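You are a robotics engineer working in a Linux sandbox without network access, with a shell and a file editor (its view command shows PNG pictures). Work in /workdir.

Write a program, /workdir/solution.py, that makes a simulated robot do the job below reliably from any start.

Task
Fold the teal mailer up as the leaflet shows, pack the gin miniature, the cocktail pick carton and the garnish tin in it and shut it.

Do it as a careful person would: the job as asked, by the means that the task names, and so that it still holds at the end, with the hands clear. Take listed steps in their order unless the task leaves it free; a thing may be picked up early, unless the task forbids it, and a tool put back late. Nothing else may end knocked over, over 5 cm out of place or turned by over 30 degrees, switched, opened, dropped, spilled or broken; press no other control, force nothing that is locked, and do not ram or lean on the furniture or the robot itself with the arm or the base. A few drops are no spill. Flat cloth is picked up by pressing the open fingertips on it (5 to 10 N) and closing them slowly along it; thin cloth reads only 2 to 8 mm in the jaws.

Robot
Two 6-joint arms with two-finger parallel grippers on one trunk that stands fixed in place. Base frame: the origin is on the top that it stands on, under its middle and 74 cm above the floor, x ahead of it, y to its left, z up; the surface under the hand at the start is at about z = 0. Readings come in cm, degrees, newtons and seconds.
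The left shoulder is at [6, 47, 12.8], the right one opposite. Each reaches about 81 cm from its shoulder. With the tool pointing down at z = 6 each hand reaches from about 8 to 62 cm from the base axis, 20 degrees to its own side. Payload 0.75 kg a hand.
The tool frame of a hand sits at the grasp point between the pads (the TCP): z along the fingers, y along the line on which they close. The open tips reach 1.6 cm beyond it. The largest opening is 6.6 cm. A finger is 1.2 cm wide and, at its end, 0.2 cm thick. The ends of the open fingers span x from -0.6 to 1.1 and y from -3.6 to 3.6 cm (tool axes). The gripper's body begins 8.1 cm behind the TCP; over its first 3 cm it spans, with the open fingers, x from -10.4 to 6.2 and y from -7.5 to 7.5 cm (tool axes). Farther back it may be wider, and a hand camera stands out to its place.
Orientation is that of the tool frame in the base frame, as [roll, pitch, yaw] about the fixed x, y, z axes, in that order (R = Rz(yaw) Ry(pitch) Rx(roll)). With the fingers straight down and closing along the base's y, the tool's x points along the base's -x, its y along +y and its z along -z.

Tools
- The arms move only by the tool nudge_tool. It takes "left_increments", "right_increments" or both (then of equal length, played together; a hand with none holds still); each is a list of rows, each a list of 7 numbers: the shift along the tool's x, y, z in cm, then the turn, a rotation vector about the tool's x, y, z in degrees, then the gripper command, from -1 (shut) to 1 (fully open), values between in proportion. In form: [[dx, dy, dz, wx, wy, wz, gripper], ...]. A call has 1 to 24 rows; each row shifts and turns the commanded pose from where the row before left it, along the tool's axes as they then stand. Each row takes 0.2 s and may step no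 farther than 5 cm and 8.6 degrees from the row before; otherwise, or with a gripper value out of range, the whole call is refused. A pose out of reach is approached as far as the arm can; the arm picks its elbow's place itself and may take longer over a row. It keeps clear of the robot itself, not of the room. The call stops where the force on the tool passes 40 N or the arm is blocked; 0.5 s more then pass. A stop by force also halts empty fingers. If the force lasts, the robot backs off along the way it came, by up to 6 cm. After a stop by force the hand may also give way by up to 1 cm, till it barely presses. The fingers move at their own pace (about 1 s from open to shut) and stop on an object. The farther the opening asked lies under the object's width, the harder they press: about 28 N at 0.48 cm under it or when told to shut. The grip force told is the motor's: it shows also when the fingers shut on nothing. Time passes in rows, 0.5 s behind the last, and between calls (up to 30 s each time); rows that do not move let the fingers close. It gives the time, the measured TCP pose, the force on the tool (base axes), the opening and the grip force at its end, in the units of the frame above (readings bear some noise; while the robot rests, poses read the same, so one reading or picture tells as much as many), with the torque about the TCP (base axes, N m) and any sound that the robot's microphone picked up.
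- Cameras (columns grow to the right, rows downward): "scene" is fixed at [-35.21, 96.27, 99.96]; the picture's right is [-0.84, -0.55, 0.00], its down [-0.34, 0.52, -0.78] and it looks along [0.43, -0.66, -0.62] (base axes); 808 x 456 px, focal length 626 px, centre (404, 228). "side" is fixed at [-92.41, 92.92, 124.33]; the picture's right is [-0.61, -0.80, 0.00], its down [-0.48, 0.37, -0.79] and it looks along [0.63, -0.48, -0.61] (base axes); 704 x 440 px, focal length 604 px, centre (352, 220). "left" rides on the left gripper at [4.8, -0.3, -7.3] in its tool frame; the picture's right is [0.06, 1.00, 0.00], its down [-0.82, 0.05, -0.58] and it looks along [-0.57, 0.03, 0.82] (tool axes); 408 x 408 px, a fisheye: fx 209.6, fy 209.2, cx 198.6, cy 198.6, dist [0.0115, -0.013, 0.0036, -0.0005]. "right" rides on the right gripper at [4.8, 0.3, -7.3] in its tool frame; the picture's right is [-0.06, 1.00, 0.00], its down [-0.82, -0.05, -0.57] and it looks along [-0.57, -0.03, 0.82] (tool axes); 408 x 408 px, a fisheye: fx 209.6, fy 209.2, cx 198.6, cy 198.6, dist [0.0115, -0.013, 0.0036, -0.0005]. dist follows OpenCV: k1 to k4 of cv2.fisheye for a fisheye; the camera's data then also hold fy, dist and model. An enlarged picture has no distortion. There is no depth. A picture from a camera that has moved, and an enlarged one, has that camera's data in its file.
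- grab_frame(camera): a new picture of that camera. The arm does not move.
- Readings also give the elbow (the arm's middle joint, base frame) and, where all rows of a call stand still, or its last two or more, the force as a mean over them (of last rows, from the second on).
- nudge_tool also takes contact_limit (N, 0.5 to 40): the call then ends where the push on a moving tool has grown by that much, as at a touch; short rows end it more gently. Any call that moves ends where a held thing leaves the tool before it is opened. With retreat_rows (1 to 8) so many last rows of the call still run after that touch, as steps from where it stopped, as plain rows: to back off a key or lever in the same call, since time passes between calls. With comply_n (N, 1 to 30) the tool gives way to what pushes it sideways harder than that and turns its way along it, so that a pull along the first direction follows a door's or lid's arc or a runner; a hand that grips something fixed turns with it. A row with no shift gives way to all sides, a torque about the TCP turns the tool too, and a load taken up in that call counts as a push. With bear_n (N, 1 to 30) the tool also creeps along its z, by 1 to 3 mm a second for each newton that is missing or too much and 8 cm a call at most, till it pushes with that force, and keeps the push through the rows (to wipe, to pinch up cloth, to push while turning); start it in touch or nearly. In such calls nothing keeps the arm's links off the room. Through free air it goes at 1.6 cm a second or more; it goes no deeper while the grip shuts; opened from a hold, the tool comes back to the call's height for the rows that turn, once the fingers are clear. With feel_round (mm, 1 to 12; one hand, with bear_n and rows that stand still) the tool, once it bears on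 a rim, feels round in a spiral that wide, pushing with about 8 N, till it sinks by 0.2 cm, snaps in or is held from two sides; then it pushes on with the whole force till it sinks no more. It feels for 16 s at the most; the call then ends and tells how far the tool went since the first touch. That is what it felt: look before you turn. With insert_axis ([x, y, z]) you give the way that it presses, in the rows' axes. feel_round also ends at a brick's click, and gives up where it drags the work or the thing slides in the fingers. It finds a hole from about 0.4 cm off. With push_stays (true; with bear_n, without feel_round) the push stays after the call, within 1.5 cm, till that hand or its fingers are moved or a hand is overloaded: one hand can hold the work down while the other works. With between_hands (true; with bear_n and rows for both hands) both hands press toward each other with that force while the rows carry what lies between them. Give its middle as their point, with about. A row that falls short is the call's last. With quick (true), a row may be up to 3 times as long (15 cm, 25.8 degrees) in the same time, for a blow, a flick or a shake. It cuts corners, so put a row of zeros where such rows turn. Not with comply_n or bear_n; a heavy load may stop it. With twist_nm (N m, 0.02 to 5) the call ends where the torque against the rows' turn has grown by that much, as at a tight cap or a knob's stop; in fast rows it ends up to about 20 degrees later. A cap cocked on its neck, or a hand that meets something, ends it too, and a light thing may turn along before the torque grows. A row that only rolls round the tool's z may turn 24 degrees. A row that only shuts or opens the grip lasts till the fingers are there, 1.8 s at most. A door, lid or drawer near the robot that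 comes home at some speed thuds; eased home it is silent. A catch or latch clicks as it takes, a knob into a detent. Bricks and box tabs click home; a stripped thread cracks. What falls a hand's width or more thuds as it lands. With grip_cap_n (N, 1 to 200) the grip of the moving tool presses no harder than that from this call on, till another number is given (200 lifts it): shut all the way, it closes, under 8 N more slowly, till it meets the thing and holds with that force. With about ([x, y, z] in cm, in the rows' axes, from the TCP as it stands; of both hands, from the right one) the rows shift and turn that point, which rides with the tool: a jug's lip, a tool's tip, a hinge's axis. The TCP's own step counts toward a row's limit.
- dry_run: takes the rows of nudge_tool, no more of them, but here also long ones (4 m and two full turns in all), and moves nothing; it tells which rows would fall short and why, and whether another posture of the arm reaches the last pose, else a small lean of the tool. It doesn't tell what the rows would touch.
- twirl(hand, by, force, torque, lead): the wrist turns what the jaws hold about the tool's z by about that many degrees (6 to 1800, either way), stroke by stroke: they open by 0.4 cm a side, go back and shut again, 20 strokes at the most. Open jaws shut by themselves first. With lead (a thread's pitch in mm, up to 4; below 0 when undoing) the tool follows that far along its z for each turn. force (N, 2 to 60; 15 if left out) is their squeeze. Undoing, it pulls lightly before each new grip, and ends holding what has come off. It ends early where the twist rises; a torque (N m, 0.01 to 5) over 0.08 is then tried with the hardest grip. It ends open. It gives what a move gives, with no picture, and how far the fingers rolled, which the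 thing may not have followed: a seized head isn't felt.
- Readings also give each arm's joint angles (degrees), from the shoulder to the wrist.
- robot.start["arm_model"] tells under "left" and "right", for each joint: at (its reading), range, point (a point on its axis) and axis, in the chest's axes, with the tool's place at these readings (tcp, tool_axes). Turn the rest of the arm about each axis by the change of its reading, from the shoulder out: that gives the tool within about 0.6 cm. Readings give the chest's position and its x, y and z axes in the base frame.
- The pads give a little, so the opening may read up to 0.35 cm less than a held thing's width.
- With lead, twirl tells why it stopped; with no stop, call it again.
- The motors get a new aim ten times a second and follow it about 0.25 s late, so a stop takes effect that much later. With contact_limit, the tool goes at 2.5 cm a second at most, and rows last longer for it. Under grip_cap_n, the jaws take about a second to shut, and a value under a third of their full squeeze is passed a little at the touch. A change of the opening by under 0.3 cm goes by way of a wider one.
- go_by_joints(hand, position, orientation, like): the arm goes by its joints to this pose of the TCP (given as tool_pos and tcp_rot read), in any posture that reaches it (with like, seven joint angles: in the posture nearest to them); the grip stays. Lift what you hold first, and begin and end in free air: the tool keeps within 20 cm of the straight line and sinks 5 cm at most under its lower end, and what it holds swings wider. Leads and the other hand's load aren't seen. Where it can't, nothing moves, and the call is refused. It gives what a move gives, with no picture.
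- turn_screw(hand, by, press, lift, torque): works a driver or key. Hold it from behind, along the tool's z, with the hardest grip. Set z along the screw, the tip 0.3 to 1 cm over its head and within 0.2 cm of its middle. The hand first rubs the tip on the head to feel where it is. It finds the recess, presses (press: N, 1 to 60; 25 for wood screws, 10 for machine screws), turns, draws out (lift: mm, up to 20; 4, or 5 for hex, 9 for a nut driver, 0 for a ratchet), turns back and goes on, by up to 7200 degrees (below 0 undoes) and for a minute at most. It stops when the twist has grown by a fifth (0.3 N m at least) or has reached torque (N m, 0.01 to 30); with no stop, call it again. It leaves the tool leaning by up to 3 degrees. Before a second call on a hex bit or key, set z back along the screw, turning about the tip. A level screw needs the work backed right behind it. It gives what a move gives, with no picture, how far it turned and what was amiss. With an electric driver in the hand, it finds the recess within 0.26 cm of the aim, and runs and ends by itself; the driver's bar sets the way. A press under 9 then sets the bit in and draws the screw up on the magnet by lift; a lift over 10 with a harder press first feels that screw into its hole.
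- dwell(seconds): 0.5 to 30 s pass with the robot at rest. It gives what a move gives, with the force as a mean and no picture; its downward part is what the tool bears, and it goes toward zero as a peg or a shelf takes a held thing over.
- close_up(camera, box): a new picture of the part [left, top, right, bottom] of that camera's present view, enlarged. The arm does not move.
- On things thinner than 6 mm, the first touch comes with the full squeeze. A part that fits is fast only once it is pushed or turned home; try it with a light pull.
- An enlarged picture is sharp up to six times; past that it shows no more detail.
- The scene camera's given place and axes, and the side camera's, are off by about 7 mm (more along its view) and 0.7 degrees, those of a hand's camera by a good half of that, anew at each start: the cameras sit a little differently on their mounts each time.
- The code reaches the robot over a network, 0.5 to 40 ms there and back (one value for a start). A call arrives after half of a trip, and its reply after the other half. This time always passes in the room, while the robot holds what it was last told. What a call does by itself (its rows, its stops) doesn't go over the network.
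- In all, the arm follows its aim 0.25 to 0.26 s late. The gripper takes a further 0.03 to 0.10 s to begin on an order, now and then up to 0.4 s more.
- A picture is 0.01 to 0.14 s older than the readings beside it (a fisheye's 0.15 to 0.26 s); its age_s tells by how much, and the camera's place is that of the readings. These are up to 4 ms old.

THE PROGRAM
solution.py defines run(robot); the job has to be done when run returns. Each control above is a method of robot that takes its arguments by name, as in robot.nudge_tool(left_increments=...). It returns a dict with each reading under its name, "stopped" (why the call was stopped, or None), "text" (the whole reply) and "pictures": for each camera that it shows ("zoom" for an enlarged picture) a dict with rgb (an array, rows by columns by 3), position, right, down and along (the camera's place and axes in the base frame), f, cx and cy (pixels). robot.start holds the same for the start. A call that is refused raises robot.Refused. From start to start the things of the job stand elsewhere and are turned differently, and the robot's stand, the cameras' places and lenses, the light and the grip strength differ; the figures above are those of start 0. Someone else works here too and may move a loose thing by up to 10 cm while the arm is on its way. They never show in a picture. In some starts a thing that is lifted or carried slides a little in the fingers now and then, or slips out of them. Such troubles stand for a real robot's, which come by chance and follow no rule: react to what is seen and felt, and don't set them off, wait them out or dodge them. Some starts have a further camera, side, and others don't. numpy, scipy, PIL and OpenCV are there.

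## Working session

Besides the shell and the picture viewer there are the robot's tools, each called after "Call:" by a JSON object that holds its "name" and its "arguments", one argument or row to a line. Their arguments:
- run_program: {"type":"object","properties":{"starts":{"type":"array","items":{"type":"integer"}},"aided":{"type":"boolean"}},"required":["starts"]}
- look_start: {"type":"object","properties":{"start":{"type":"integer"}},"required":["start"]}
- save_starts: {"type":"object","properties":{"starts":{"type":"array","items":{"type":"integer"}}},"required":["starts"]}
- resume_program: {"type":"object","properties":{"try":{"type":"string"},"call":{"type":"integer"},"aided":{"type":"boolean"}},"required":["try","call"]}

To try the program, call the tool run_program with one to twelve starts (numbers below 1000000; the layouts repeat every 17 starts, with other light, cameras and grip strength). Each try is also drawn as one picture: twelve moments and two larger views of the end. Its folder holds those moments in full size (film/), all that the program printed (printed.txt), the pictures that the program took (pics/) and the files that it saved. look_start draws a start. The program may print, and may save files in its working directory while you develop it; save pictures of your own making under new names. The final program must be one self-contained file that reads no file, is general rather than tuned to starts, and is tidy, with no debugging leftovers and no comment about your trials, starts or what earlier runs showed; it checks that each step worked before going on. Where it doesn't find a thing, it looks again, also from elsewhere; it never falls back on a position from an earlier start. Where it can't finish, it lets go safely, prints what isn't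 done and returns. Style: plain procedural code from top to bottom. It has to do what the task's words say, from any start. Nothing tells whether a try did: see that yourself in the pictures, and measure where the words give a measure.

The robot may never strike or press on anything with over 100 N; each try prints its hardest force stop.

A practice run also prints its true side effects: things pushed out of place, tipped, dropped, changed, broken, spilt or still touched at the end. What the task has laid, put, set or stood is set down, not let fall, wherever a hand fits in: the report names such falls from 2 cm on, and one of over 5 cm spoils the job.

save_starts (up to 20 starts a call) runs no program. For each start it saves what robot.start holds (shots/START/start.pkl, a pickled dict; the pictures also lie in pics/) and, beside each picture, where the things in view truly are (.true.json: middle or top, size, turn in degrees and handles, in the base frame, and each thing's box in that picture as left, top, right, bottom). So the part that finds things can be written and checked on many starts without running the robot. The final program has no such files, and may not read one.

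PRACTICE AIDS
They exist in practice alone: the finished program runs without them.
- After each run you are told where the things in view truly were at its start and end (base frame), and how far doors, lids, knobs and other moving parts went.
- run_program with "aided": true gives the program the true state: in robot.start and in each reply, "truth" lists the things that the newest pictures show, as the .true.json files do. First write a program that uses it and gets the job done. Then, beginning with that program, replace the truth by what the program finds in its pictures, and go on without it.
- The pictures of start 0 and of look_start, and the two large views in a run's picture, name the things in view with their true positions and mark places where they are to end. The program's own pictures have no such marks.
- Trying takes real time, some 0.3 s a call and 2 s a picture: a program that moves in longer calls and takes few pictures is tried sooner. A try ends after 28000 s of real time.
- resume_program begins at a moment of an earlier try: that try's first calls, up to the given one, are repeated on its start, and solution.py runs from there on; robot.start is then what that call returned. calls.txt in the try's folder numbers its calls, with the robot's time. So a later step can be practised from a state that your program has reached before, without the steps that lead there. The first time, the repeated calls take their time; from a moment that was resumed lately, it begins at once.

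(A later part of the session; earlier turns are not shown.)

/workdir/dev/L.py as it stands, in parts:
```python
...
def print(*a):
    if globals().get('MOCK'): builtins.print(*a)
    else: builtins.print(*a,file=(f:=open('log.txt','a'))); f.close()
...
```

Call:
{"name": "run_program", "arguments": {
  "starts": [4000,4001,4002,4003,4004,4007,4008,4011,4012,4015]
}}

```text
start 4000: the program ran to its end; ended at 946 s after 565 calls; force stops 0; side effects: none; picture: runs/078_start4000/film.png
truly, at the start (base frame, cm): teal mailer middle [26.4, 5.8, 0.1], turned 99.0 degrees; gin miniature middle [28.0, -26.6, 1.0], turned 42.0 degrees; teal mailer inside top [26.0, 5.8, 0.2], turned 99.0 degrees; cocktail pick carton middle [8.2, 22.2, 0.9], turned -11.0 degrees; garnish tin middle [18.1, 37.0, 0.9], turned -39.0 degrees; teal mailer left outer wall middle [28.1, -5.4, 0.1], turned to -0.0 degrees (shut 90.0, open 0.0); teal mailer left front ear middle [35.8, -3.6, 0.1], turned to -0.0 degrees (shut 90.0, open 0.0); teal mailer front wall middle [34.4, 7.0, 0.1], turned to 0.0 degrees (shut 90.0, open 0.0); teal mailer left wall top middle [28.5, -8.3, 0.1], turned to 0.0 degrees (shut 90.0, open 0.0); teal mailer left back ear middle [20.2, -5.9, 0.1], turned to 0.0 degrees (shut 90.0, open 0.0); teal mailer back wall middle [18.5, 4.6, 0.1], turned to -0.0 degrees (shut 90.0, open 0.0); teal mailer left inner wall middle [29.0, -11.1, 0.1], turned to 0.0 degrees (shut 90.0, open 0.0); teal mailer right outer wall middle [24.8, 17.0, 0.1], turned to -0.0 degrees (shut 90.0, open 0.0); teal mailer right front ear middle [32.7, 17.5, 0.1], turned to -0.0 degrees (shut 90.0, open 0.0); teal mailer left lid wing middle [11.9, -6.2, 0.1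], turned to 0.0 degrees (shut 90.0, open 0.0); teal mailer lid middle [10.6, 3.4, 0.1], turned to -0.0 degrees (shut 90.0, open 0.0)
truly, at the end (base frame, cm): teal mailer middle [27.2, 0.3, 0.1], turned 87.0 degrees; gin miniature middle [26.6, -2.7, 1.2], turned -95.0 degrees; teal mailer inside top [26.8, 0.3, 0.2], turned 87.0 degrees; cocktail pick carton middle [27.0, 3.3, 1.1], turned -4.0 degrees; garnish tin middle [26.6, 3.1, 2.8], turned 15.0 degrees; teal mailer right wall top middle [27.6, 8.7, 5.5], turned to 88.0 degrees (shut 90.0, open 0.0); teal mailer left wall top middle [26.8, -8.1, 5.5], turned to 87.4 degrees (shut 90.0, open 0.0); teal mailer right back ear middle [24.5, 8.8, 2.8], turned to 89.4 degrees (shut 90.0, open 0.0); teal mailer left outer wall middle [26.7, -8.3, 2.8], turned to 89.5 degrees (shut 90.0, open 0.0); teal mailer right outer wall middle [27.6, 8.9, 2.8], turned to 89.5 degrees (shut 90.0, open 0.0); teal mailer right lid wing middle [27.3, 8.0, 3.3], turned to 90.9 degrees (shut 90.0, open 0.0); teal mailer left inner wall middle [26.8, -7.8, 2.9], turned to 91.8 degrees (shut 90.0, open 0.0); teal mailer right inner wall middle [27.6, 8.4, 2.9], turned to 91.2 degrees (shut 90.0, open 0.0); teal mailer left front ear middle [29.8, -8.2, 2.7], turned to 89.5 degrees (shut 90.0, open 0.0); teal mailer right front ear middle [30.7, 8.5, 2.7], turned to 89.5 degrees (shut 90.0, open 0.0); teal mailer lid middle [26.8, 0.3, 5.3], turned to 95.2 degrees (shut 90.0, open 0.0)
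truly, parts that move: teal mailer left outer wall turns from 90 (shut) to 0 (open) degrees: -0 at the start, -0 to 90.6 on the way, 89.5 at the end; teal mailer left front ear turns from 90 (shut) to 0 (open) degrees: -0 at the start, -77.5 to 170.4 on the way, 89.5 at the end; teal mailer front wall turns from 90 (shut) to 0 (open) degrees: 0 at the start, 0 to 163.3 on the way, 89.2 at the end; teal mailer left wall top turns from 90 (shut) to 0 (open) degrees: 0 at the start, -0.3 to 89.6 on the way, 87.4 at the end; teal mailer left back ear turns from 90 (shut) to 0 (open) degrees: 0 at the start, -45.6 to 170.4 on the way, 89.4 at the end; teal mailer back wall turns from 90 (shut) to 0 (open) degrees: -0 at the start, -0.1 to 166.6 on the way, 87 at the end; teal mailer left inner wall turns from 90 (shut) to 0 (open) degrees: 0 at the start, 0 to 107.5 on the way, 91.8 at the end; teal mailer right outer wall turns from 90 (shut) to 0 (open) degrees: -0 at the start, -0 to 90.6 on the way, 89.5 at the end
The mailer is folded, packed and shut.

start 4001: the program ran to its end; ended at 865 s after 521 calls; force stops 0; side effects: none; picture: runs/078_start4001/film.png
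truly, at the start (base frame, cm): teal mailer middle [23.4, 2.9, 0.1], turned 109.0 degrees; gin miniature middle [10.7, -24.0, 1.0], turned 2.0 degrees; teal mailer inside top [23.0, 2.7, 0.2], turned 109.0 degrees; cocktail pick carton middle [4.9, 20.5, 0.9], turned -161.0 degrees; garnish tin middle [26.8, 31.4, 0.9], turned -58.0 degrees; teal mailer front wall middle [30.9, 5.4, 0.1], turned to 0.0 degrees (shut 90.0, open 0.0); teal mailer left front ear middle [34.2, -4.7, 0.1], turned to -0.0 degrees (shut 90.0, open 0.0); teal mailer left outer wall middle [27.0, -7.8, 0.1], turned to -0.0 degrees (shut 90.0, open 0.0); teal mailer left wall top middle [27.9, -10.6, 0.1], turned to 0.0 degrees (shut 90.0, open 0.0); teal mailer back wall middle [15.7, 0.3, 0.1], turned to -0.0 degrees (shut 90.0, open 0.0); teal mailer left inner wall middle [28.8, -13.3, 0.1], turned to 0.0 degrees (shut 90.0, open 0.0); teal mailer left back ear middle [19.3, -9.8, 0.1], turned to 0.0 degrees (shut 90.0, open 0.0); teal mailer right front ear middle [27.4, 15.5, 0.1], turned to -0.0 degrees (shut 90.0, open 0.0); teal mailer right outer wall middle [19.7, 13.6, 0.1], turned to -0.0 degrees (shut 90.0, open 0.0); teal mailer right wall top middle [18.8, 16.3, 0.1], turned to 0.0 degrees (shut 90.0, open 0.0); teal mailer right back ear middle [12.5, 10.4, 0.1], turned to 0.0 degrees (shut 90.0, open 0.0)
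truly, at the end (base frame, cm): teal mailer middle [27.2, 0.2, 0.1], turned 86.0 degrees; gin miniature middle [26.4, -2.5, 1.2], turned -94.0 degrees; cocktail pick carton middle [27.4, 3.3, 1.1], turned 176.0 degrees; garnish tin middle [27.0, 3.4, 2.8], turned -1.0 degrees; teal mailer left wall top middle [26.6, -8.1, 5.5], turned to 87.9 degrees (shut 90.0, open 0.0); teal mailer right wall top middle [27.9, 8.6, 5.5], turned to 88.0 degrees (shut 90.0, open 0.0); teal mailer left outer wall middle [26.6, -8.4, 2.8], turned to 89.5 degrees (shut 90.0, open 0.0); teal mailer right back ear middle [24.6, 8.8, 2.9], turned to 89.6 degrees (shut 90.0, open 0.0); teal mailer right outer wall middle [27.9, 8.8, 2.8], turned to 89.5 degrees (shut 90.0, open 0.0); teal mailer left inner wall middle [26.6, -7.9, 2.9], turned to 91.4 degrees (shut 90.0, open 0.0); teal mailer right lid wing middle [27.2, 7.8, 3.3], turned to 95.5 degrees (shut 90.0, open 0.0); teal mailer left front ear middle [29.6, -8.4, 2.7], turned to 89.5 degrees (shut 90.0, open 0.0); teal mailer right inner wall middle [27.9, 8.3, 2.9], turned to 91.2 degrees (shut 90.0, open 0.0); teal mailer right front ear middle [30.9, 8.3, 2.7], turned to 89.5 degrees (shut 90.0, open 0.0); teal mailer lid middle [26.6, 0.3, 5.3], turned to 98.3 degrees (shut 90.0, open 0.0); teal mailer back wall middle [21.6, 0.6, 2.8], turned to 83.9 degrees (shut 90.0, open 0.0)
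truly, parts that move: teal mailer front wall turns from 90 (shut) to 0 (open) degrees: 0 at the start, 0 to 163.3 on the way, 89.4 at the end; teal mailer left front ear turns from 90 (shut) to 0 (open) degrees: -0 at the start, -77.5 to 170.4 on the way, 89.5 at the end; teal mailer left outer wall turns from 90 (shut) to 0 (open) degrees: -0 at the start, -0.1 to 90.6 on the way, 89.5 at the end; teal mailer left wall top turns from 90 (shut) to 0 (open) degrees: 0 at the start, -0.4 to 94.4 on the way, 87.9 at the end; teal mailer back wall turns from 90 (shut) to 0 (open) degrees: -0 at the start, -0.1 to 167.4 on the way, 83.9 at the end; teal mailer left inner wall turns from 90 (shut) to 0 (open) degrees: 0 at the start, 0 to 107.3 on the way, 91.4 at the end; teal mailer left back ear turns from 90 (shut) to 0 (open) degrees: 0 at the start, -46.9 to 167.4 on the way, 89.4 at the end; teal mailer right front ear turns from 90 (shut) to 0 (open) degrees: -0 at the start, -77.5 to 171.2 on the way, 89.5 at the end
The mailer is folded, packed and shut.

start 4002: the program ran to its end; ended at 1034 s after 649 calls; force stops 0; side effects: none; picture: runs/078_start4002/film.png
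truly, at the start (base frame, cm): teal mailer middle [28.3, 10.9, 0.1], turned 118.0 degrees; gin miniature middle [15.1, -27.8, 1.0], turned 159.0 degrees; teal mailer inside top [28.0, 10.8, 0.2], turned 118.0 degrees; cocktail pick carton middle [28.3, 42.4, 0.9], turned 16.0 degrees; garnish tin middle [29.8, 32.3, 0.9], turned 86.0 degrees; teal mailer right front ear middle [30.2, 24.1, 0.1], turned to -0.0 degrees (shut 90.0, open 0.0); teal mailer right inner wall middle [20.2, 26.0, 0.1], turned to 0.0 degrees (shut 90.0, open 0.0); teal mailer right wall top middle [21.6, 23.5, 0.1], turned to 0.0 degrees (shut 90.0, open 0.0); teal mailer right outer wall middle [23.0, 20.9, 0.1], turned to -0.0 degrees (shut 90.0, open 0.0); teal mailer front wall middle [35.4, 14.7, 0.1], turned to 0.0 degrees (shut 90.0, open 0.0); teal mailer right back ear middle [16.3, 16.6, 0.1], turned to 0.0 degrees (shut 90.0, open 0.0); teal mailer left front ear middle [40.3, 5.3, 0.1], turned to -0.0 degrees (shut 90.0, open 0.0); teal mailer back wall middle [21.2, 7.1, 0.1], turned to -0.0 degrees (shut 90.0, open 0.0); teal mailer right lid wing middle [9.5, 11.9, 0.1], turned to 0.0 degrees (shut 90.0, open 0.0); teal mailer left outer wall middle [33.6, 1.0, 0.1], turned to -0.0 degrees (shut 90.0, open 0.0); teal mailer left wall top middle [35.0, -1.6, 0.1], turned to 0.0 degrees (shut 90.0, open 0.0)
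truly, at the end (base frame, cm): teal mailer middle [27.0, 0.2, 0.1], turned 87.0 degrees; cocktail pick carton middle [26.9, 3.3, 1.1], turned -3.0 degrees; garnish tin middle [26.6, 3.3, 2.8], turned 143.0 degrees; teal mailer left wall top middle [26.6, -8.1, 5.5], turned to 88.3 degrees (shut 90.0, open 0.0); teal mailer right wall top middle [27.5, 8.6, 5.5], turned to 87.3 degrees (shut 90.0, open 0.0); teal mailer left outer wall middle [26.6, -8.4, 2.8], turned to 89.5 degrees (shut 90.0, open 0.0); teal mailer right outer wall middle [27.5, 8.8, 2.8], turned to 89.5 degrees (shut 90.0, open 0.0); teal mailer left inner wall middle [26.6, -7.9, 2.9], turned to 90.9 degrees (shut 90.0, open 0.0); teal mailer left lid wing middle [26.3, -7.3, 3.3], turned to 95.7 degrees (shut 90.0, open 0.0); teal mailer right inner wall middle [27.5, 8.3, 2.9], turned to 92.0 degrees (shut 90.0, open 0.0); teal mailer right lid wing middle [27.0, 7.6, 3.3], turned to 101.6 degrees (shut 90.0, open 0.0); teal mailer left front ear middle [29.7, -8.3, 2.7], turned to 89.5 degrees (shut 90.0, open 0.0); teal mailer right front ear middle [30.5, 8.4, 2.7], turned to 89.5 degrees (shut 90.0, open 0.0); teal mailer lid middle [26.6, 0.2, 5.3], turned to 96.2 degrees (shut 90.0, open 0.0); teal mailer back wall middle [21.5, 0.5, 2.8], turned to 86.1 degrees (shut 90.0, open 0.0); teal mailer tuck flap middle [32.0, 0.0, 2.7], turned to 82.8 degrees (shut 90.0, open 0.0)
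truly, parts that move: teal mailer right front ear turns from 90 (shut) to 0 (open) degrees: -0 at the start, -71.2 to 170.5 on the way, 89.5 at the end; teal mailer right inner wall turns from 90 (shut) to 0 (open) degrees: 0 at the start, 0 to 101.7 on the way, 92 at the end; teal mailer right wall top turns from 90 (shut) to 0 (open) degrees: 0 at the start, -0.2 to 90.9 on the way, 87.3 at the end; teal mailer right outer wall turns from 90 (shut) to 0 (open) degrees: -0 at the start, -0 to 90.6 on the way, 89.5 at the end; teal mailer front wall turns from 90 (shut) to 0 (open) degrees: 0 at the start, 0 to 161.1 on the way, 89.4 at the end; teal mailer right back ear turns from 90 (shut) to 0 (open) degrees: 0 at the start, -44 to 168.2 on the way, 89.4 at the end; teal mailer left front ear turns from 90 (shut) to 0 (open) degrees: -0 at the start, -71.2 to 171.9 on the way, 89.5 at the end; teal mailer back wall turns from 90 (shut) to 0 (open) degrees: -0 at the start, -0.1 to 165.7 on the way, 86.1 at the end
The mailer is folded, packed and shut.

start 4003: the program ran to its end; ended at 921 s after 570 calls; force stops 1, the hardest at 40 N; side effects: none; picture: runs/078_start4003/film.png
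truly, at the start (base frame, cm): teal mailer middle [18.0, 5.7, 0.1], turned 113.0 degrees; gin miniature middle [32.2, -26.7, 1.0], turned -173.0 degrees; teal mailer inside top [17.7, 5.5, 0.2], turned 113.0 degrees; cocktail pick carton middle [17.8, 33.8, 0.9], turned -169.0 degrees; garnish tin middle [22.1, 43.2, 0.9], turned -150.0 degrees; teal mailer right front ear middle [21.2, 18.5, 0.1], turned to -0.0 degrees (shut 90.0, open 0.0); teal mailer right inner wall middle [11.4, 21.4, 0.1], turned to 0.0 degrees (shut 90.0, open 0.0); teal mailer right wall top middle [12.6, 18.8, 0.1], turned to 0.0 degrees (shut 90.0, open 0.0); teal mailer right outer wall middle [13.7, 16.1, 0.1], turned to -0.0 degrees (shut 90.0, open 0.0); teal mailer left inner wall middle [24.7, -10.1, 0.1], turned to 0.0 degrees (shut 90.0, open 0.0)
truly, at the end (base frame, cm): teal mailer middle [27.1, 0.1, 0.1], turned 84.0 degrees; cocktail pick carton middle [27.2, 3.3, 1.1], turned 173.0 degrees; garnish tin middle [27.0, 3.0, 2.8], turned -97.0 degrees; teal mailer left wall top middle [26.2, -8.3, 5.5], turned to 87.8 degrees (shut 90.0, open 0.0); teal mailer right wall top middle [28.0, 8.4, 5.5], turned to 87.7 degrees (shut 90.0, open 0.0); teal mailer left outer wall middle [26.2, -8.5, 2.8], turned to 89.5 degrees (shut 90.0, open 0.0); teal mailer right lid wing middle [27.7, 7.7, 3.3], turned to 93.5 degrees (shut 90.0, open 0.0); teal mailer left inner wall middle [26.2, -8.0, 2.9], turned to 91.4 degrees (shut 90.0, open 0.0); teal mailer right inner wall middle [28.0, 8.1, 2.9], turned to 91.5 degrees (shut 90.0, open 0.0); teal mailer left front ear middle [29.2, -8.6, 2.7], turned to 89.5 degrees (shut 90.0, open 0.0); teal mailer lid middle [26.7, 0.1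, 5.3], turned to 95.0 degrees (shut 90.0, open 0.0); teal mailer tuck flap middle [32.1, -0.5, 2.7], turned to 84.1 degrees (shut 90.0, open 0.0); teal mailer front wall middle [32.5, -0.5, 2.8], turned to 89.1 degrees (shut 90.0, open 0.0)
truly, parts that move: teal mailer right front ear turns from 90 (shut) to 0 (open) degrees: -0 at the start, -74.6 to 171.9 on the way, 89.5 at the end; teal mailer right inner wall turns from 90 (shut) to 0 (open) degrees: 0 at the start, 0 to 107.1 on the way, 91.5 at the end; teal mailer right wall top turns from 90 (shut) to 0 (open) degrees: 0 at the start, -0.2 to 95.7 on the way, 87.7 at the end; teal mailer right outer wall turns from 90 (shut) to 0 (open) degrees: -0 at the start, -0 to 90.6 on the way, 89.5 at the end; teal mailer left inner wall turns from 90 (shut) to 0 (open) degrees: 0 at the start, 0 to 107.4 on the way, 91.4 at the end; teal mailer front wall turns from 90 (shut) to 0 (open) degrees: 0 at the start, 0 to 162.4 on the way, 89.1 at the end; teal mailer left wall top turns from 90 (shut) to 0 (open) degrees: 0 at the start, -0.3 to 94.4 on the way, 87.8 at the end; teal mailer left back ear turns from 90 (shut) to 0 (open) degrees: 0 at the start, -47.2 to 168 on the way, 89.4 at the end
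The mailer is folded, packed and shut.

start 4004: the program ran to its end; ended at 897 s after 558 calls; force stops 0; side effects: none; picture: runs/078_start4004/film.png
truly, at the start (base frame, cm): teal mailer middle [23.1, -0.4, 0.1], turned 117.0 degrees; gin miniature middle [18.9, -25.9, 1.0], turned -165.0 degrees; teal mailer inside top [22.7, -0.6, 0.2], turned 117.0 degrees; cocktail pick carton middle [1.8, 19.8, 0.9], turned 39.0 degrees; garnish tin middle [16.2, 33.3, 0.9], turned 33.0 degrees; teal mailer left front ear middle [35.0, -6.3, 0.1], turned to -0.0 degrees (shut 90.0, open 0.0); teal mailer front wall middle [30.2, 3.3, 0.1], turned to 0.0 degrees (shut 90.0, open 0.0); teal mailer left outer wall middle [28.2, -10.5, 0.1], turned to -0.0 degrees (shut 90.0, open 0.0); teal mailer left wall top middle [29.5, -13.1, 0.1], turned to 0.0 degrees (shut 90.0, open 0.0); teal mailer left inner wall middle [30.8, -15.6, 0.1], turned to 0.0 degrees (shut 90.0, open 0.0); teal mailer left back ear middle [20.9, -13.5, 0.1], turned to 0.0 degrees (shut 90.0, open 0.0); teal mailer right front ear middle [25.3, 12.7, 0.1], turned to -0.0 degrees (shut 90.0, open 0.0); teal mailer back wall middle [15.9, -4.0, 0.1], turned to -0.0 degrees (shut 90.0, open 0.0); teal mailer right outer wall middle [18.0, 9.7, 0.1], turned to -0.0 degrees (shut 90.0, open 0.0); teal mailer right wall top middle [16.6, 12.3, 0.1], turned to 0.0 degrees (shut 90.0, open 0.0); teal mailer right back ear middle [11.2, 5.6, 0.1], turned to 0.0 degrees (shut 90.0, open 0.0)
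truly, at the end (base frame, cm): teal mailer middle [26.5, -0.5, 0.1], turned 87.0 degrees; cocktail pick carton middle [26.6, 2.6, 1.1], turned -3.0 degrees; teal mailer left wall top middle [26.0, -8.9, 5.5], turned to 87.1 degrees (shut 90.0, open 0.0); teal mailer right wall top middle [27.0, 7.9, 5.5], turned to 87.5 degrees (shut 90.0, open 0.0); teal mailer left outer wall middle [26.0, -9.1, 2.8], turned to 89.5 degrees (shut 90.0, open 0.0); teal mailer left lid wing middle [25.7, -8.0, 3.3], turned to 95.3 degrees (shut 90.0, open 0.0); teal mailer left front ear middle [29.1, -9.0, 2.7], turned to 89.5 degrees (shut 90.0, open 0.0); teal mailer right lid wing middle [26.6, 7.1, 3.3], turned to 95.1 degrees (shut 90.0, open 0.0); teal mailer right inner wall middle [26.9, 7.6, 2.9], turned to 91.7 degrees (shut 90.0, open 0.0); teal mailer lid middle [26.1, -0.5, 5.3], turned to 95.4 degrees (shut 90.0, open 0.0); teal mailer tuck flap middle [31.4, -0.8, 2.7], turned to 83.7 degrees (shut 90.0, open 0.0); teal mailer front wall middle [31.9, -0.8, 2.8], turned to 88.7 degrees (shut 90.0, open 0.0)
truly, parts that move: teal mailer left front ear turns from 90 (shut) to 0 (open) degrees: -0 at the start, -71.2 to 171.1 on the way, 89.5 at the end; teal mailer front wall turns from 90 (shut) to 0 (open) degrees: 0 at the start, 0 to 161.1 on the way, 88.7 at the end; teal mailer left outer wall turns from 90 (shut) to 0 (open) degrees: -0 at the start, -0.1 to 90.6 on the way, 89.5 at the end; teal mailer left wall top turns from 90 (shut) to 0 (open) degrees: 0 at the start, -0.2 to 91.3 on the way, 87.1 at the end; teal mailer left inner wall turns from 90 (shut) to 0 (open) degrees: 0 at the start, 0 to 107.3 on the way, 92.2 at the end; teal mailer left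 back ear turns from 90 (shut) to 0 (open) degrees: 0 at the start, -58.1 to 168.4 on the way, 89.5 at the end; teal mailer right front ear turns from 90 (shut) to 0 (open) degrees: -0 at the start, -71.2 to 170 on the way, 89.5 at the end; teal mailer back wall turns from 90 (shut) to 0 (open) degrees: -0 at the start, -0 to 163.9 on the way, 86.9 at the end
The mailer is folded, packed and shut.

start 4007: the program ran to its end; ended at 1109 s after 730 calls; force stops 0; side effects: none; picture: runs/078_start4007/film.png
truly, at the start (base frame, cm): teal mailer middle [18.4, -3.7, 0.1], turned 109.0 degrees; gin miniature middle [4.1, -30.8, 1.0], turned -63.0 degrees; teal mailer inside top [18.0, -3.8, 0.2], turned 109.0 degrees; cocktail pick carton middle [25.3, 19.9, 0.9], turned 121.0 degrees; garnish tin middle [7.9, 32.2, 0.9], turned -118.0 degrees; teal mailer left front ear middle [29.3, -11.3, 0.1], turned to -0.0 degrees (shut 90.0, open 0.0); teal mailer front wall middle [26.0, -1.1, 0.1], turned to 0.0 degrees (shut 90.0, open 0.0); teal mailer left outer wall middle [22.0, -14.4, 0.1], turned to -0.0 degrees (shut 90.0, open 0.0); teal mailer left wall top middle [23.0, -17.2, 0.1], turned to 0.0 degrees (shut 90.0, open 0.0); teal mailer left inner wall middle [23.9, -19.9, 0.1], turned to 0.0 degrees (shut 90.0, open 0.0); teal mailer right front ear middle [22.4, 8.9, 0.1], turned to -0.0 degrees (shut 90.0, open 0.0); teal mailer left back ear middle [14.3, -16.3, 0.1], turned to 0.0 degrees (shut 90.0, open 0.0); teal mailer back wall middle [10.8, -6.3, 0.1], turned to -0.0 degrees (shut 90.0, open 0.0); teal mailer right inner wall middle [12.9, 12.5, 0.1], turned to 0.0 degrees (shut 90.0, open 0.0); teal mailer right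 wall top middle [13.8, 9.8, 0.1], turned to 0.0 degrees (shut 90.0, open 0.0); teal mailer right outer wall middle [14.8, 7.0, 0.1], turned to -0.0 degrees (shut 90.0, open 0.0)
truly, at the end (base frame, cm): teal mailer middle [25.7, 0.3, 0.1], turned 88.0 degrees; cocktail pick carton middle [25.6, 3.4, 1.1], turned 177.0 degrees; garnish tin middle [25.4, 3.2, 2.8], turned -60.0 degrees; teal mailer left wall top middle [25.3, -8.1, 5.5], turned to 88.3 degrees (shut 90.0, open 0.0); teal mailer right wall top middle [26.0, 8.7, 5.5], turned to 87.5 degrees (shut 90.0, open 0.0); teal mailer left outer wall middle [25.3, -8.3, 2.8], turned to 89.5 degrees (shut 90.0, open 0.0); teal mailer left inner wall middle [25.3, -7.8, 2.9], turned to 90.9 degrees (shut 90.0, open 0.0); teal mailer right inner wall middle [26.0, 8.4, 2.9], turned to 91.7 degrees (shut 90.0, open 0.0); teal mailer right lid wing middle [25.4, 7.9, 3.3], turned to 96.7 degrees (shut 90.0, open 0.0); teal mailer left front ear middle [28.4, -8.2, 2.7], turned to 89.4 degrees (shut 90.0, open 0.0); teal mailer right front ear middle [29.1, 8.5, 2.7], turned to 89.4 degrees (shut 90.0, open 0.0); teal mailer lid middle [25.0, 0.3, 5.3], turned to 98.2 degrees (shut 90.0, open 0.0); teal mailer tuck flap middle [30.5, 0.1, 2.7], turned to 80.5 degrees (shut 90.0, open 0.0); teal mailer front wall middle [31.1, 0.1, 2.8], turned to 87.8 degrees (shut 90.0, open 0.0)
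truly, parts that move: teal mailer left front ear turns from 90 (shut) to 0 (open) degrees: -0 at the start, -59.7 to 170.4 on the way, 89.4 at the end; teal mailer front wall turns from 90 (shut) to 0 (open) degrees: 0 at the start, 0 to 157.8 on the way, 87.8 at the end; teal mailer left outer wall turns from 90 (shut) to 0 (open) degrees: -0 at the start, -0.1 to 90.6 on the way, 89.5 at the end; teal mailer left wall top turns from 90 (shut) to 0 (open) degrees: 0 at the start, -0.4 to 91.4 on the way, 88.3 at the end; teal mailer left inner wall turns from 90 (shut) to 0 (open) degrees: 0 at the start, 0 to 107.6 on the way, 90.9 at the end; teal mailer right front ear turns from 90 (shut) to 0 (open) degrees: -0 at the start, -59.7 to 171.7 on the way, 89.4 at the end; teal mailer left back ear turns from 90 (shut) to 0 (open) degrees: 0 at the start, -80.4 to 169.6 on the way, 89.6 at the end; teal mailer back wall turns from 90 (shut) to 0 (open) degrees: -0 at the start, -0.7 to 166.9 on the way, 84 at the end
The mailer is folded, packed and shut.

start 4008: the program ran to its end; ended at 861 s after 514 calls; force stops 0; side effects: none; picture: runs/078_start4008/film.png
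truly, at the start (base frame, cm): teal mailer middle [24.6, 4.6, 0.1], turned 84.0 degrees; gin miniature middle [3.3, -22.0, 1.0], turned 25.0 degrees; teal mailer inside top [24.2, 4.6, 0.2], turned 84.0 degrees; cocktail pick carton middle [24.9, 30.1, 0.9], turned 19.0 degrees; garnish tin middle [11.5, 34.1, 0.9], turned 100.0 degrees; teal mailer front wall middle [32.6, 3.8, 0.1], turned to 0.0 degrees (shut 90.0, open 0.0); teal mailer left front ear middle [31.4, -6.8, 0.1], turned to -0.0 degrees (shut 90.0, open 0.0); teal mailer left outer wall middle [23.5, -6.7, 0.1], turned to -0.0 degrees (shut 90.0, open 0.0); teal mailer left wall top middle [23.2, -9.6, 0.1], turned to 0.0 degrees (shut 90.0, open 0.0); teal mailer back wall middle [16.6, 5.4, 0.1], turned to -0.0 degrees (shut 90.0, open 0.0); teal mailer right front ear middle [33.5, 14.4, 0.1], turned to -0.0 degrees (shut 90.0, open 0.0); teal mailer right outer wall middle [25.7, 15.8, 0.1], turned to -0.0 degrees (shut 90.0, open 0.0); teal mailer left back ear middle [15.7, -5.3, 0.1], turned to 0.0 degrees (shut 90.0, open 0.0); teal mailer left inner wall middle [23.0, -12.5, 0.1], turned to 0.0 degrees (shut 90.0, open 0.0); teal mailer right wall top middle [26.0, 18.7, 0.1], turned to 0.0 degrees (shut 90.0, open 0.0); teal mailer right back ear middle [17.8, 16.0, 0.1], turned to 0.0 degrees (shut 90.0, open 0.0)
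truly, at the end (base frame, cm): teal mailer middle [26.4, -0.2, 0.1], turned 87.0 degrees; gin miniature middle [26.2, -3.0, 1.2], turned -92.0 degrees; cocktail pick carton middle [26.6, 2.9, 1.1], turned -2.0 degrees; garnish tin middle [26.3, 2.8, 2.8], turned 156.0 degrees; teal mailer left wall top middle [26.1, -8.6, 5.5], turned to 87.9 degrees (shut 90.0, open 0.0); teal mailer right wall top middle [26.8, 8.2, 5.5], turned to 88.7 degrees (shut 90.0, open 0.0); teal mailer left outer wall middle [26.1, -8.8, 2.8], turned to 89.5 degrees (shut 90.0, open 0.0); teal mailer left lid wing middle [25.8, -7.8, 3.3], turned to 94.1 degrees (shut 90.0, open 0.0); teal mailer left inner wall middle [26.1, -8.3, 2.9], turned to 91.4 degrees (shut 90.0, open 0.0); teal mailer left front ear middle [29.1, -8.7, 2.6], turned to 89.5 degrees (shut 90.0, open 0.0); teal mailer right outer wall middle [26.8, 8.4, 2.8], turned to 89.5 degrees (shut 90.0, open 0.0); teal mailer right lid wing middle [26.4, 7.4, 3.3], turned to 93.4 degrees (shut 90.0, open 0.0); teal mailer right inner wall middle [26.8, 7.9, 2.9], turned to 90.5 degrees (shut 90.0, open 0.0); teal mailer right front ear middle [29.8, 8.0, 2.6], turned to 89.5 degrees (shut 90.0, open 0.0); teal mailer lid middle [26.0, -0.2, 5.3], turned to 95.6 degrees (shut 90.0, open 0.0); teal mailer back wall middle [20.9, 0.0, 2.8], turned to 86.6 degrees (shut 90.0, open 0.0)
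truly, parts that move: teal mailer front wall turns from 90 (shut) to 0 (open) degrees: 0 at the start, 0 to 160.5 on the way, 90.7 at the end; teal mailer left front ear turns from 90 (shut) to 0 (open) degrees: -0 at the start, -69.2 to 171.3 on the way, 89.5 at the end; teal mailer left outer wall turns from 90 (shut) to 0 (open) degrees: -0 at the start, -0 to 90.6 on the way, 89.5 at the end; teal mailer left wall top turns from 90 (shut) to 0 (open) degrees: 0 at the start, -0.2 to 95.5 on the way, 87.9 at the end; teal mailer back wall turns from 90 (shut) to 0 (open) degrees: -0 at the start, -0.1 to 167.6 on the way, 86.6 at the end; teal mailer right front ear turns from 90 (shut) to 0 (open) degrees: -0 at the start, -69.2 to 170 on the way, 89.5 at the end; teal mailer right outer wall turns from 90 (shut) to 0 (open) degrees: -0 at the start, -0 to 90.6 on the way, 89.5 at the end; teal mailer left back ear turns from 90 (shut) to 0 (open) degrees: 0 at the start, -47.1 to 167.1 on the way, 89.4 at the end
The mailer is folded, packed and shut.

start 4011: the program ran to its end; ended at 914 s after 558 calls; force stops 0; side effects: none; picture: runs/078_start4011/film.png
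truly, at the start (base frame, cm): teal mailer middle [22.2, 5.6, 0.1], turned 108.0 degrees; gin miniature middle [10.2, -24.8, 1.0], turned 82.0 degrees; teal mailer inside top [21.8, 5.5, 0.2], turned 108.0 degrees; cocktail pick carton middle [15.2, 22.3, 1.1], turned 10.0 degrees; garnish tin middle [3.3, 22.5, 0.9], turned 111.0 degrees; teal mailer left front ear middle [33.0, -2.1, 0.1], turned to -0.0 degrees (shut 90.0, open 0.0); teal mailer left outer wall middle [25.7, -5.1, 0.1], turned to -0.0 degrees (shut 90.0, open 0.0); teal mailer front wall middle [29.8, 8.1, 0.1], turned to -0.0 degrees (shut 90.0, open 0.0); teal mailer left wall top middle [26.6, -7.9, 0.1], turned to 0.0 degrees (shut 90.0, open 0.0); teal mailer left inner wall middle [27.5, -10.6, 0.1], turned to 0.0 degrees (shut 90.0, open 0.0); teal mailer left back ear middle [18.0, -7.0, 0.1], turned to 0.0 degrees (shut 90.0, open 0.0); teal mailer back wall middle [14.5, 3.1, 0.1], turned to -0.0 degrees (shut 90.0, open 0.0); teal mailer right front ear middle [26.4, 18.2, 0.1], turned to -0.0 degrees (shut 90.0, open 0.0); teal mailer right outer wall middle [18.7, 16.4, 0.1], turned to -0.0 degrees (shut 90.0, open 0.0); teal mailer left lid wing middle [9.9, -8.7, 0.1], turned to 0.0 degrees (shut 90.0, open 0.0); teal mailer lid middle [7.0, 0.7, 0.1], turned to -0.0 degrees (shut 90.0, open 0.0)
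truly, at the end (base frame, cm): teal mailer middle [26.9, 0.9, 0.1], turned 89.0 degrees; gin miniature middle [26.6, -1.8, 1.2], turned 89.0 degrees; cocktail pick carton middle [26.7, 3.9, 1.1], turned -1.0 degrees; garnish tin middle [26.6, 3.9, 2.8], turned 169.0 degrees; teal mailer right wall top middle [27.1, 9.3, 5.5], turned to 88.0 degrees (shut 90.0, open 0.0); teal mailer left wall top middle [26.7, -7.4, 5.5], turned to 87.6 degrees (shut 90.0, open 0.0); teal mailer right outer wall middle [27.1, 9.5, 2.8], turned to 89.5 degrees (shut 90.0, open 0.0); teal mailer right lid wing middle [26.8, 8.6, 3.3], turned to 92.1 degrees (shut 90.0, open 0.0); teal mailer right inner wall middle [27.1, 9.0, 2.9], turned to 91.2 degrees (shut 90.0, open 0.0); teal mailer left outer wall middle [26.7, -7.7, 2.8], turned to 89.5 degrees (shut 90.0, open 0.0); teal mailer right front ear middle [30.2, 9.2, 2.7], turned to 89.5 degrees (shut 90.0, open 0.0); teal mailer left inner wall middle [26.7, -7.1, 2.9], turned to 91.6 degrees (shut 90.0, open 0.0); teal mailer left front ear middle [29.8, -7.5, 2.7], turned to 89.5 degrees (shut 90.0, open 0.0); teal mailer lid middle [26.5, 1.0, 5.3], turned to 95.3 degrees (shut 90.0, open 0.0); teal mailer back wall middle [21.4, 1.1, 2.8], turned to 86.9 degrees (shut 90.0, open 0.0); teal mailer tuck flap middle [31.9, 0.8, 2.7], turned to 83.7 degrees (shut 90.0, open 0.0)
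truly, parts that move: teal mailer left front ear turns from 90 (shut) to 0 (open) degrees: -0 at the start, -76.7 to 170.6 on the way, 89.5 at the end; teal mailer left outer wall turns from 90 (shut) to 0 (open) degrees: -0 at the start, -0 to 90.6 on the way, 89.5 at the end; teal mailer front wall turns from 90 (shut) to 0 (open) degrees: -0 at the start, -0 to 163 on the way, 88.9 at the end; teal mailer left wall top turns from 90 (shut) to 0 (open) degrees: 0 at the start, -0.2 to 90.4 on the way, 87.6 at the end; teal mailer left inner wall turns from 90 (shut) to 0 (open) degrees: 0 at the start, 0 to 107.1 on the way, 91.6 at the end; teal mailer left back ear turns from 90 (shut) to 0 (open) degrees: 0 at the start, -45.6 to 170.6 on the way, 89.4 at the end; teal mailer back wall turns from 90 (shut) to 0 (open) degrees: -0 at the start, -0.1 to 166.5 on the way, 86.9 at the end; teal mailer right front ear turns from 90 (shut) to 0 (open) degrees: -0 at the start, -76.7 to 169.4 on the way, 89.5 at the end
The mailer is folded, packed and shut.

start 4012: the program ran to its end; ended at 1330 s after 791 calls; force stops 1, the hardest at 40 N; side effects: none; picture: runs/078_start4012/film.png
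truly, at the start (base frame, cm): teal mailer middle [15.7, -13.0, 0.1], turned -91.0 degrees; gin miniature middle [1.9, 22.0, 1.0], turned -172.0 degrees; teal mailer inside top [16.1, -13.0, 0.2], turned -91.0 degrees; cocktail pick carton middle [25.9, -45.3, 0.9], turned -161.0 degrees; garnish tin middle [25.8, -33.7, 0.9], turned -36.0 degrees; teal mailer right inner wall middle [15.4, -30.1, 0.1], turned to 0.0 degrees (shut 90.0, open 0.0); teal mailer right wall top middle [15.5, -27.3, 0.1], turned to 0.0 degrees (shut 90.0, open 0.0); teal mailer right back ear middle [23.4, -23.8, 0.1], turned to 0.0 degrees (shut 90.0, open 0.0); teal mailer right outer wall middle [15.5, -24.3, 0.1], turned to -0.0 degrees (shut 90.0, open 0.0); teal mailer right lid wing middle [31.7, -23.0, 0.1], turned to 0.0 degrees (shut 90.0, open 0.0); teal mailer right front ear middle [7.6, -23.6, 0.1], turned to -0.0 degrees (shut 90.0, open 0.0); teal mailer back wall middle [23.7, -13.1, 0.1], turned to -0.0 degrees (shut 90.0, open 0.0); teal mailer lid middle [31.7, -13.2, 0.1], turned to -0.0 degrees (shut 90.0, open 0.0); teal mailer tuck flap middle [39.3, -13.4, 0.1], turned to -0.0 degrees (shut 90.0, open 0.0); teal mailer front wall middle [7.7, -12.9, 0.1], turned to 0.0 degrees (shut 90.0, open 0.0); teal mailer left lid wing middle [32.0, -3.5, 0.1], turned to 0.0 degrees (shut 90.0, open 0.0)
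truly, at the end (base frame, cm): teal mailer middle [26.0, 0.5, 0.1], turned 89.0 degrees; gin miniature middle [26.1, 3.7, 1.2], turned -90.0 degrees; teal mailer right wall top middle [26.1, 8.9, 5.5], turned to 87.8 degrees (shut 90.0, open 0.0); teal mailer left wall top middle [26.0, -7.8, 5.5], turned to 87.4 degrees (shut 90.0, open 0.0); teal mailer right outer wall middle [26.1, 9.1, 2.8], turned to 89.5 degrees (shut 90.0, open 0.0); teal mailer left outer wall middle [26.0, -8.1, 2.8], turned to 89.5 degrees (shut 90.0, open 0.0); teal mailer right lid wing middle [25.7, 8.1, 3.3], turned to 96.2 degrees (shut 90.0, open 0.0); teal mailer right inner wall middle [26.1, 8.6, 2.9], turned to 91.4 degrees (shut 90.0, open 0.0); teal mailer left lid wing middle [25.5, -7.1, 3.3], turned to 92.7 degrees (shut 90.0, open 0.0); teal mailer left inner wall middle [26.0, -7.6, 2.9], turned to 91.8 degrees (shut 90.0, open 0.0); teal mailer left front ear middle [29.0, -7.9, 2.7], turned to 89.5 degrees (shut 90.0, open 0.0); teal mailer lid middle [25.5, 0.5, 5.3], turned to 96.5 degrees (shut 90.0, open 0.0); teal mailer back wall middle [20.5, 0.6, 2.8], turned to 85.8 degrees (shut 90.0, open 0.0); teal mailer tuck flap middle [31.0, 0.5, 2.7], turned to 82.5 degrees (shut 90.0, open 0.0); teal mailer front wall middle [31.4, 0.5, 2.8], turned to 89.2 degrees (shut 90.0, open 0.0)
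truly, parts that move: teal mailer right inner wall turns from 90 (shut) to 0 (open) degrees: 0 at the start, 0 to 107.5 on the way, 91.4 at the end; teal mailer right wall top turns from 90 (shut) to 0 (open) degrees: 0 at the start, -0.4 to 96.3 on the way, 87.8 at the end; teal mailer right back ear turns from 90 (shut) to 0 (open) degrees: 0 at the start, -46.1 to 165.9 on the way, 89.4 at the end; teal mailer right outer wall turns from 90 (shut) to 0 (open) degrees: -0 at the start, -0 to 90.6 on the way, 89.5 at the end; teal mailer right lid wing turns from 90 (shut) to 0 (open) degrees: 0 at the start, 0 to 166 on the way, 96.2 at the end; teal mailer right front ear turns from 90 (shut) to 0 (open) degrees: -0 at the start, -71.5 to 172 on the way, 89.5 at the end; teal mailer back wall turns from 90 (shut) to 0 (open) degrees: -0 at the start, -0.2 to 166.9 on the way, 85.8 at the end; teal mailer lid turns from 90 (shut) to 0 (open) degrees: -0 at the start, -90.9 to 96.5 on the way, 96.5 at the end
The mailer is folded, packed and shut.

start 4015: the program ran to its end; ended at 831 s after 506 calls; force stops 0; side effects: none; picture: runs/078_start4015/film.png
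truly, at the start (base frame, cm): teal mailer middle [25.8, 7.5, 0.1], turned 99.0 degrees; gin miniature middle [4.6, -26.3, 1.0], turned 116.0 degrees; teal mailer inside top [25.4, 7.5, 0.2], turned 99.0 degrees; cocktail pick carton middle [12.7, 31.3, 0.9], turned -95.0 degrees; garnish tin middle [26.5, 34.9, 0.9], turned -164.0 degrees; teal mailer left outer wall middle [27.5, -3.7, 0.1], turned to -0.0 degrees (shut 90.0, open 0.0); teal mailer left front ear middle [35.2, -1.8, 0.1], turned to -0.0 degrees (shut 90.0, open 0.0); teal mailer left wall top middle [27.9, -6.6, 0.1], turned to 0.0 degrees (shut 90.0, open 0.0); teal mailer front wall middle [33.7, 8.7, 0.1], turned to 0.0 degrees (shut 90.0, open 0.0); teal mailer left inner wall middle [28.3, -9.4, 0.1], turned to 0.0 degrees (shut 90.0, open 0.0); teal mailer left back ear middle [19.6, -4.2, 0.1], turned to 0.0 degrees (shut 90.0, open 0.0); teal mailer back wall middle [17.8, 6.3, 0.1], turned to -0.0 degrees (shut 90.0, open 0.0); teal mailer left lid wing middle [11.3, -4.5, 0.1], turned to 0.0 degrees (shut 90.0, open 0.0); teal mailer right front ear middle [32.0, 19.3, 0.1], turned to -0.0 degrees (shut 90.0, open 0.0); teal mailer right outer wall middle [24.1, 18.7, 0.1], turned to -0.0 degrees (shut 90.0, open 0.0); teal mailer lid middle [10.0, 5.1, 0.1], turned to -0.0 degrees (shut 90.0, open 0.0)
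truly, at the end (base frame, cm): teal mailer middle [26.7, 0.5, 0.1], turned 92.0 degrees; cocktail pick carton middle [26.4, 3.9, 1.1], turned 1.0 degrees; garnish tin middle [26.1, 3.6, 2.8], turned -103.0 degrees; teal mailer left wall top middle [27.0, -7.9, 5.5], turned to 87.4 degrees (shut 90.0, open 0.0); teal mailer right wall top middle [26.5, 8.8, 5.5], turned to 87.7 degrees (shut 90.0, open 0.0); teal mailer left outer wall middle [27.0, -8.1, 2.8], turned to 89.5 degrees (shut 90.0, open 0.0); teal mailer left lid wing middle [26.8, -7.1, 3.3], turned to 94.9 degrees (shut 90.0, open 0.0); teal mailer right outer wall middle [26.5, 9.1, 2.8], turned to 89.5 degrees (shut 90.0, open 0.0); teal mailer left inner wall middle [27.0, -7.6, 2.9], turned to 91.8 degrees (shut 90.0, open 0.0); teal mailer right lid wing middle [26.4, 8.1, 3.3], turned to 94.5 degrees (shut 90.0, open 0.0); teal mailer right inner wall middle [26.5, 8.6, 2.9], turned to 91.5 degrees (shut 90.0, open 0.0); teal mailer left front ear middle [30.1, -7.8, 2.7], turned to 89.5 degrees (shut 90.0, open 0.0); teal mailer right front ear middle [29.6, 8.9, 2.7], turned to 89.5 degrees (shut 90.0, open 0.0); teal mailer lid middle [26.5, 0.5, 5.3], turned to 93.6 degrees (shut 90.0, open 0.0); teal mailer back wall middle [21.3, 0.3, 2.8], turned to 88.6 degrees (shut 90.0, open 0.0); teal mailer tuck flap middle [31.8, 0.6, 2.7], turned to 85.6 degrees (shut 90.0, open 0.0)
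truly, parts that move: teal mailer left outer wall turns from 90 (shut) to 0 (open) degrees: -0 at the start, -0 to 90.6 on the way, 89.5 at the end; teal mailer left front ear turns from 90 (shut) to 0 (open) degrees: -0 at the start, -76 to 171.6 on the way, 89.5 at the end; teal mailer left wall top turns from 90 (shut) to 0 (open) degrees: 0 at the start, -0.1 to 91.9 on the way, 87.4 at the end; teal mailer front wall turns from 90 (shut) to 0 (open) degrees: 0 at the start, 0 to 162.8 on the way, 88.7 at the end; teal mailer left inner wall turns from 90 (shut) to 0 (open) degrees: 0 at the start, 0 to 104.9 on the way, 91.8 at the end; teal mailer left back ear turns from 90 (shut) to 0 (open) degrees: 0 at the start, -45 to 166.5 on the way, 89.4 at the end; teal mailer back wall turns from 90 (shut) to 0 (open) degrees: -0 at the start, -0 to 166.2 on the way, 88.6 at the end; teal mailer left lid wing turns from 90 (shut) to 0 (open) degrees: 0 at the start, 0 to 163.8 on the way, 94.9 at the end
The mailer is folded, packed and shut.
```

```bash
cd /workdir; cp solution.py /workdir/solution_078.bak; ls runs/078_start4000 runs/078_start4000/film; ls runs/078_start4000/pics | tail -8; python3 - <<'EOF'
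from PIL import Image, ImageDraw
import glob
ds=sorted(glob.glob('/workdir/runs/078*'))
W=Image.new('RGB',(3*620,4*350))
for i,d in enumerate(ds):
    f=sorted(glob.glob(d+'/film/*'))
    f=[x for x in f if x.endswith(('png','jpg'))]
    im=Image.open(f[-1]).convert('RGB'); print(d,f[-1],im.size)
    im=im.resize((620,350)); ImageDraw.Draw(im).text((5,5),d[-4:],fill='yellow'); W.paste(im,(i%3*620,i//3*350))
W.save('/workdir/pics/ends.png')
EOF
```

```text
runs/078_start4000:
calls.txt
film
film.png
pics
printed.txt
solution.py

runs/078_start4000/film:
00_0s.png
01_46s.png
02_70s.png
03_129s.png
04_208s.png
05_300s.png
06_424s.png
07_527s.png
08_621s.png
09_765s.png
10_853s.png
11_946s.png
585_left.json
585_left.png
606_right.json
606_right.png
607_scene.json
607_scene.png
608_side.json
608_side.png
/workdir/runs/078_start4000 /workdir/runs/078_start4000/film/11_946s.png (640, 400)
/workdir/runs/078_start4001 /workdir/runs/078_start4001/film/11_865s.png (640, 400)
/workdir/runs/078_start4002 /workdir/runs/078_start4002/film/11_1034s.png (640, 400)
/workdir/runs/078_start4003 /workdir/runs/078_start4003/film/11_921s.png (640, 400)
/workdir/runs/078_start4004 /workdir/runs/078_start4004/film/11_897s.png (640, 400)
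/workdir/runs/078_start4007 /workdir/runs/078_start4007/film/11_1109s.png (640, 400)
/workdir/runs/078_start4008 /workdir/runs/078_start4008/film/11_861s.png (640, 400)
/workdir/runs/078_start4011 /workdir/runs/078_start4011/film/11_914s.png (640, 400)
/workdir/runs/078_start4012 /workdir/runs/078_start4012/film/11_1330s.png (640, 400)
/workdir/runs/078_start4015 /workdir/runs/078_start4015/film/11_831s.png (640, 400)
```

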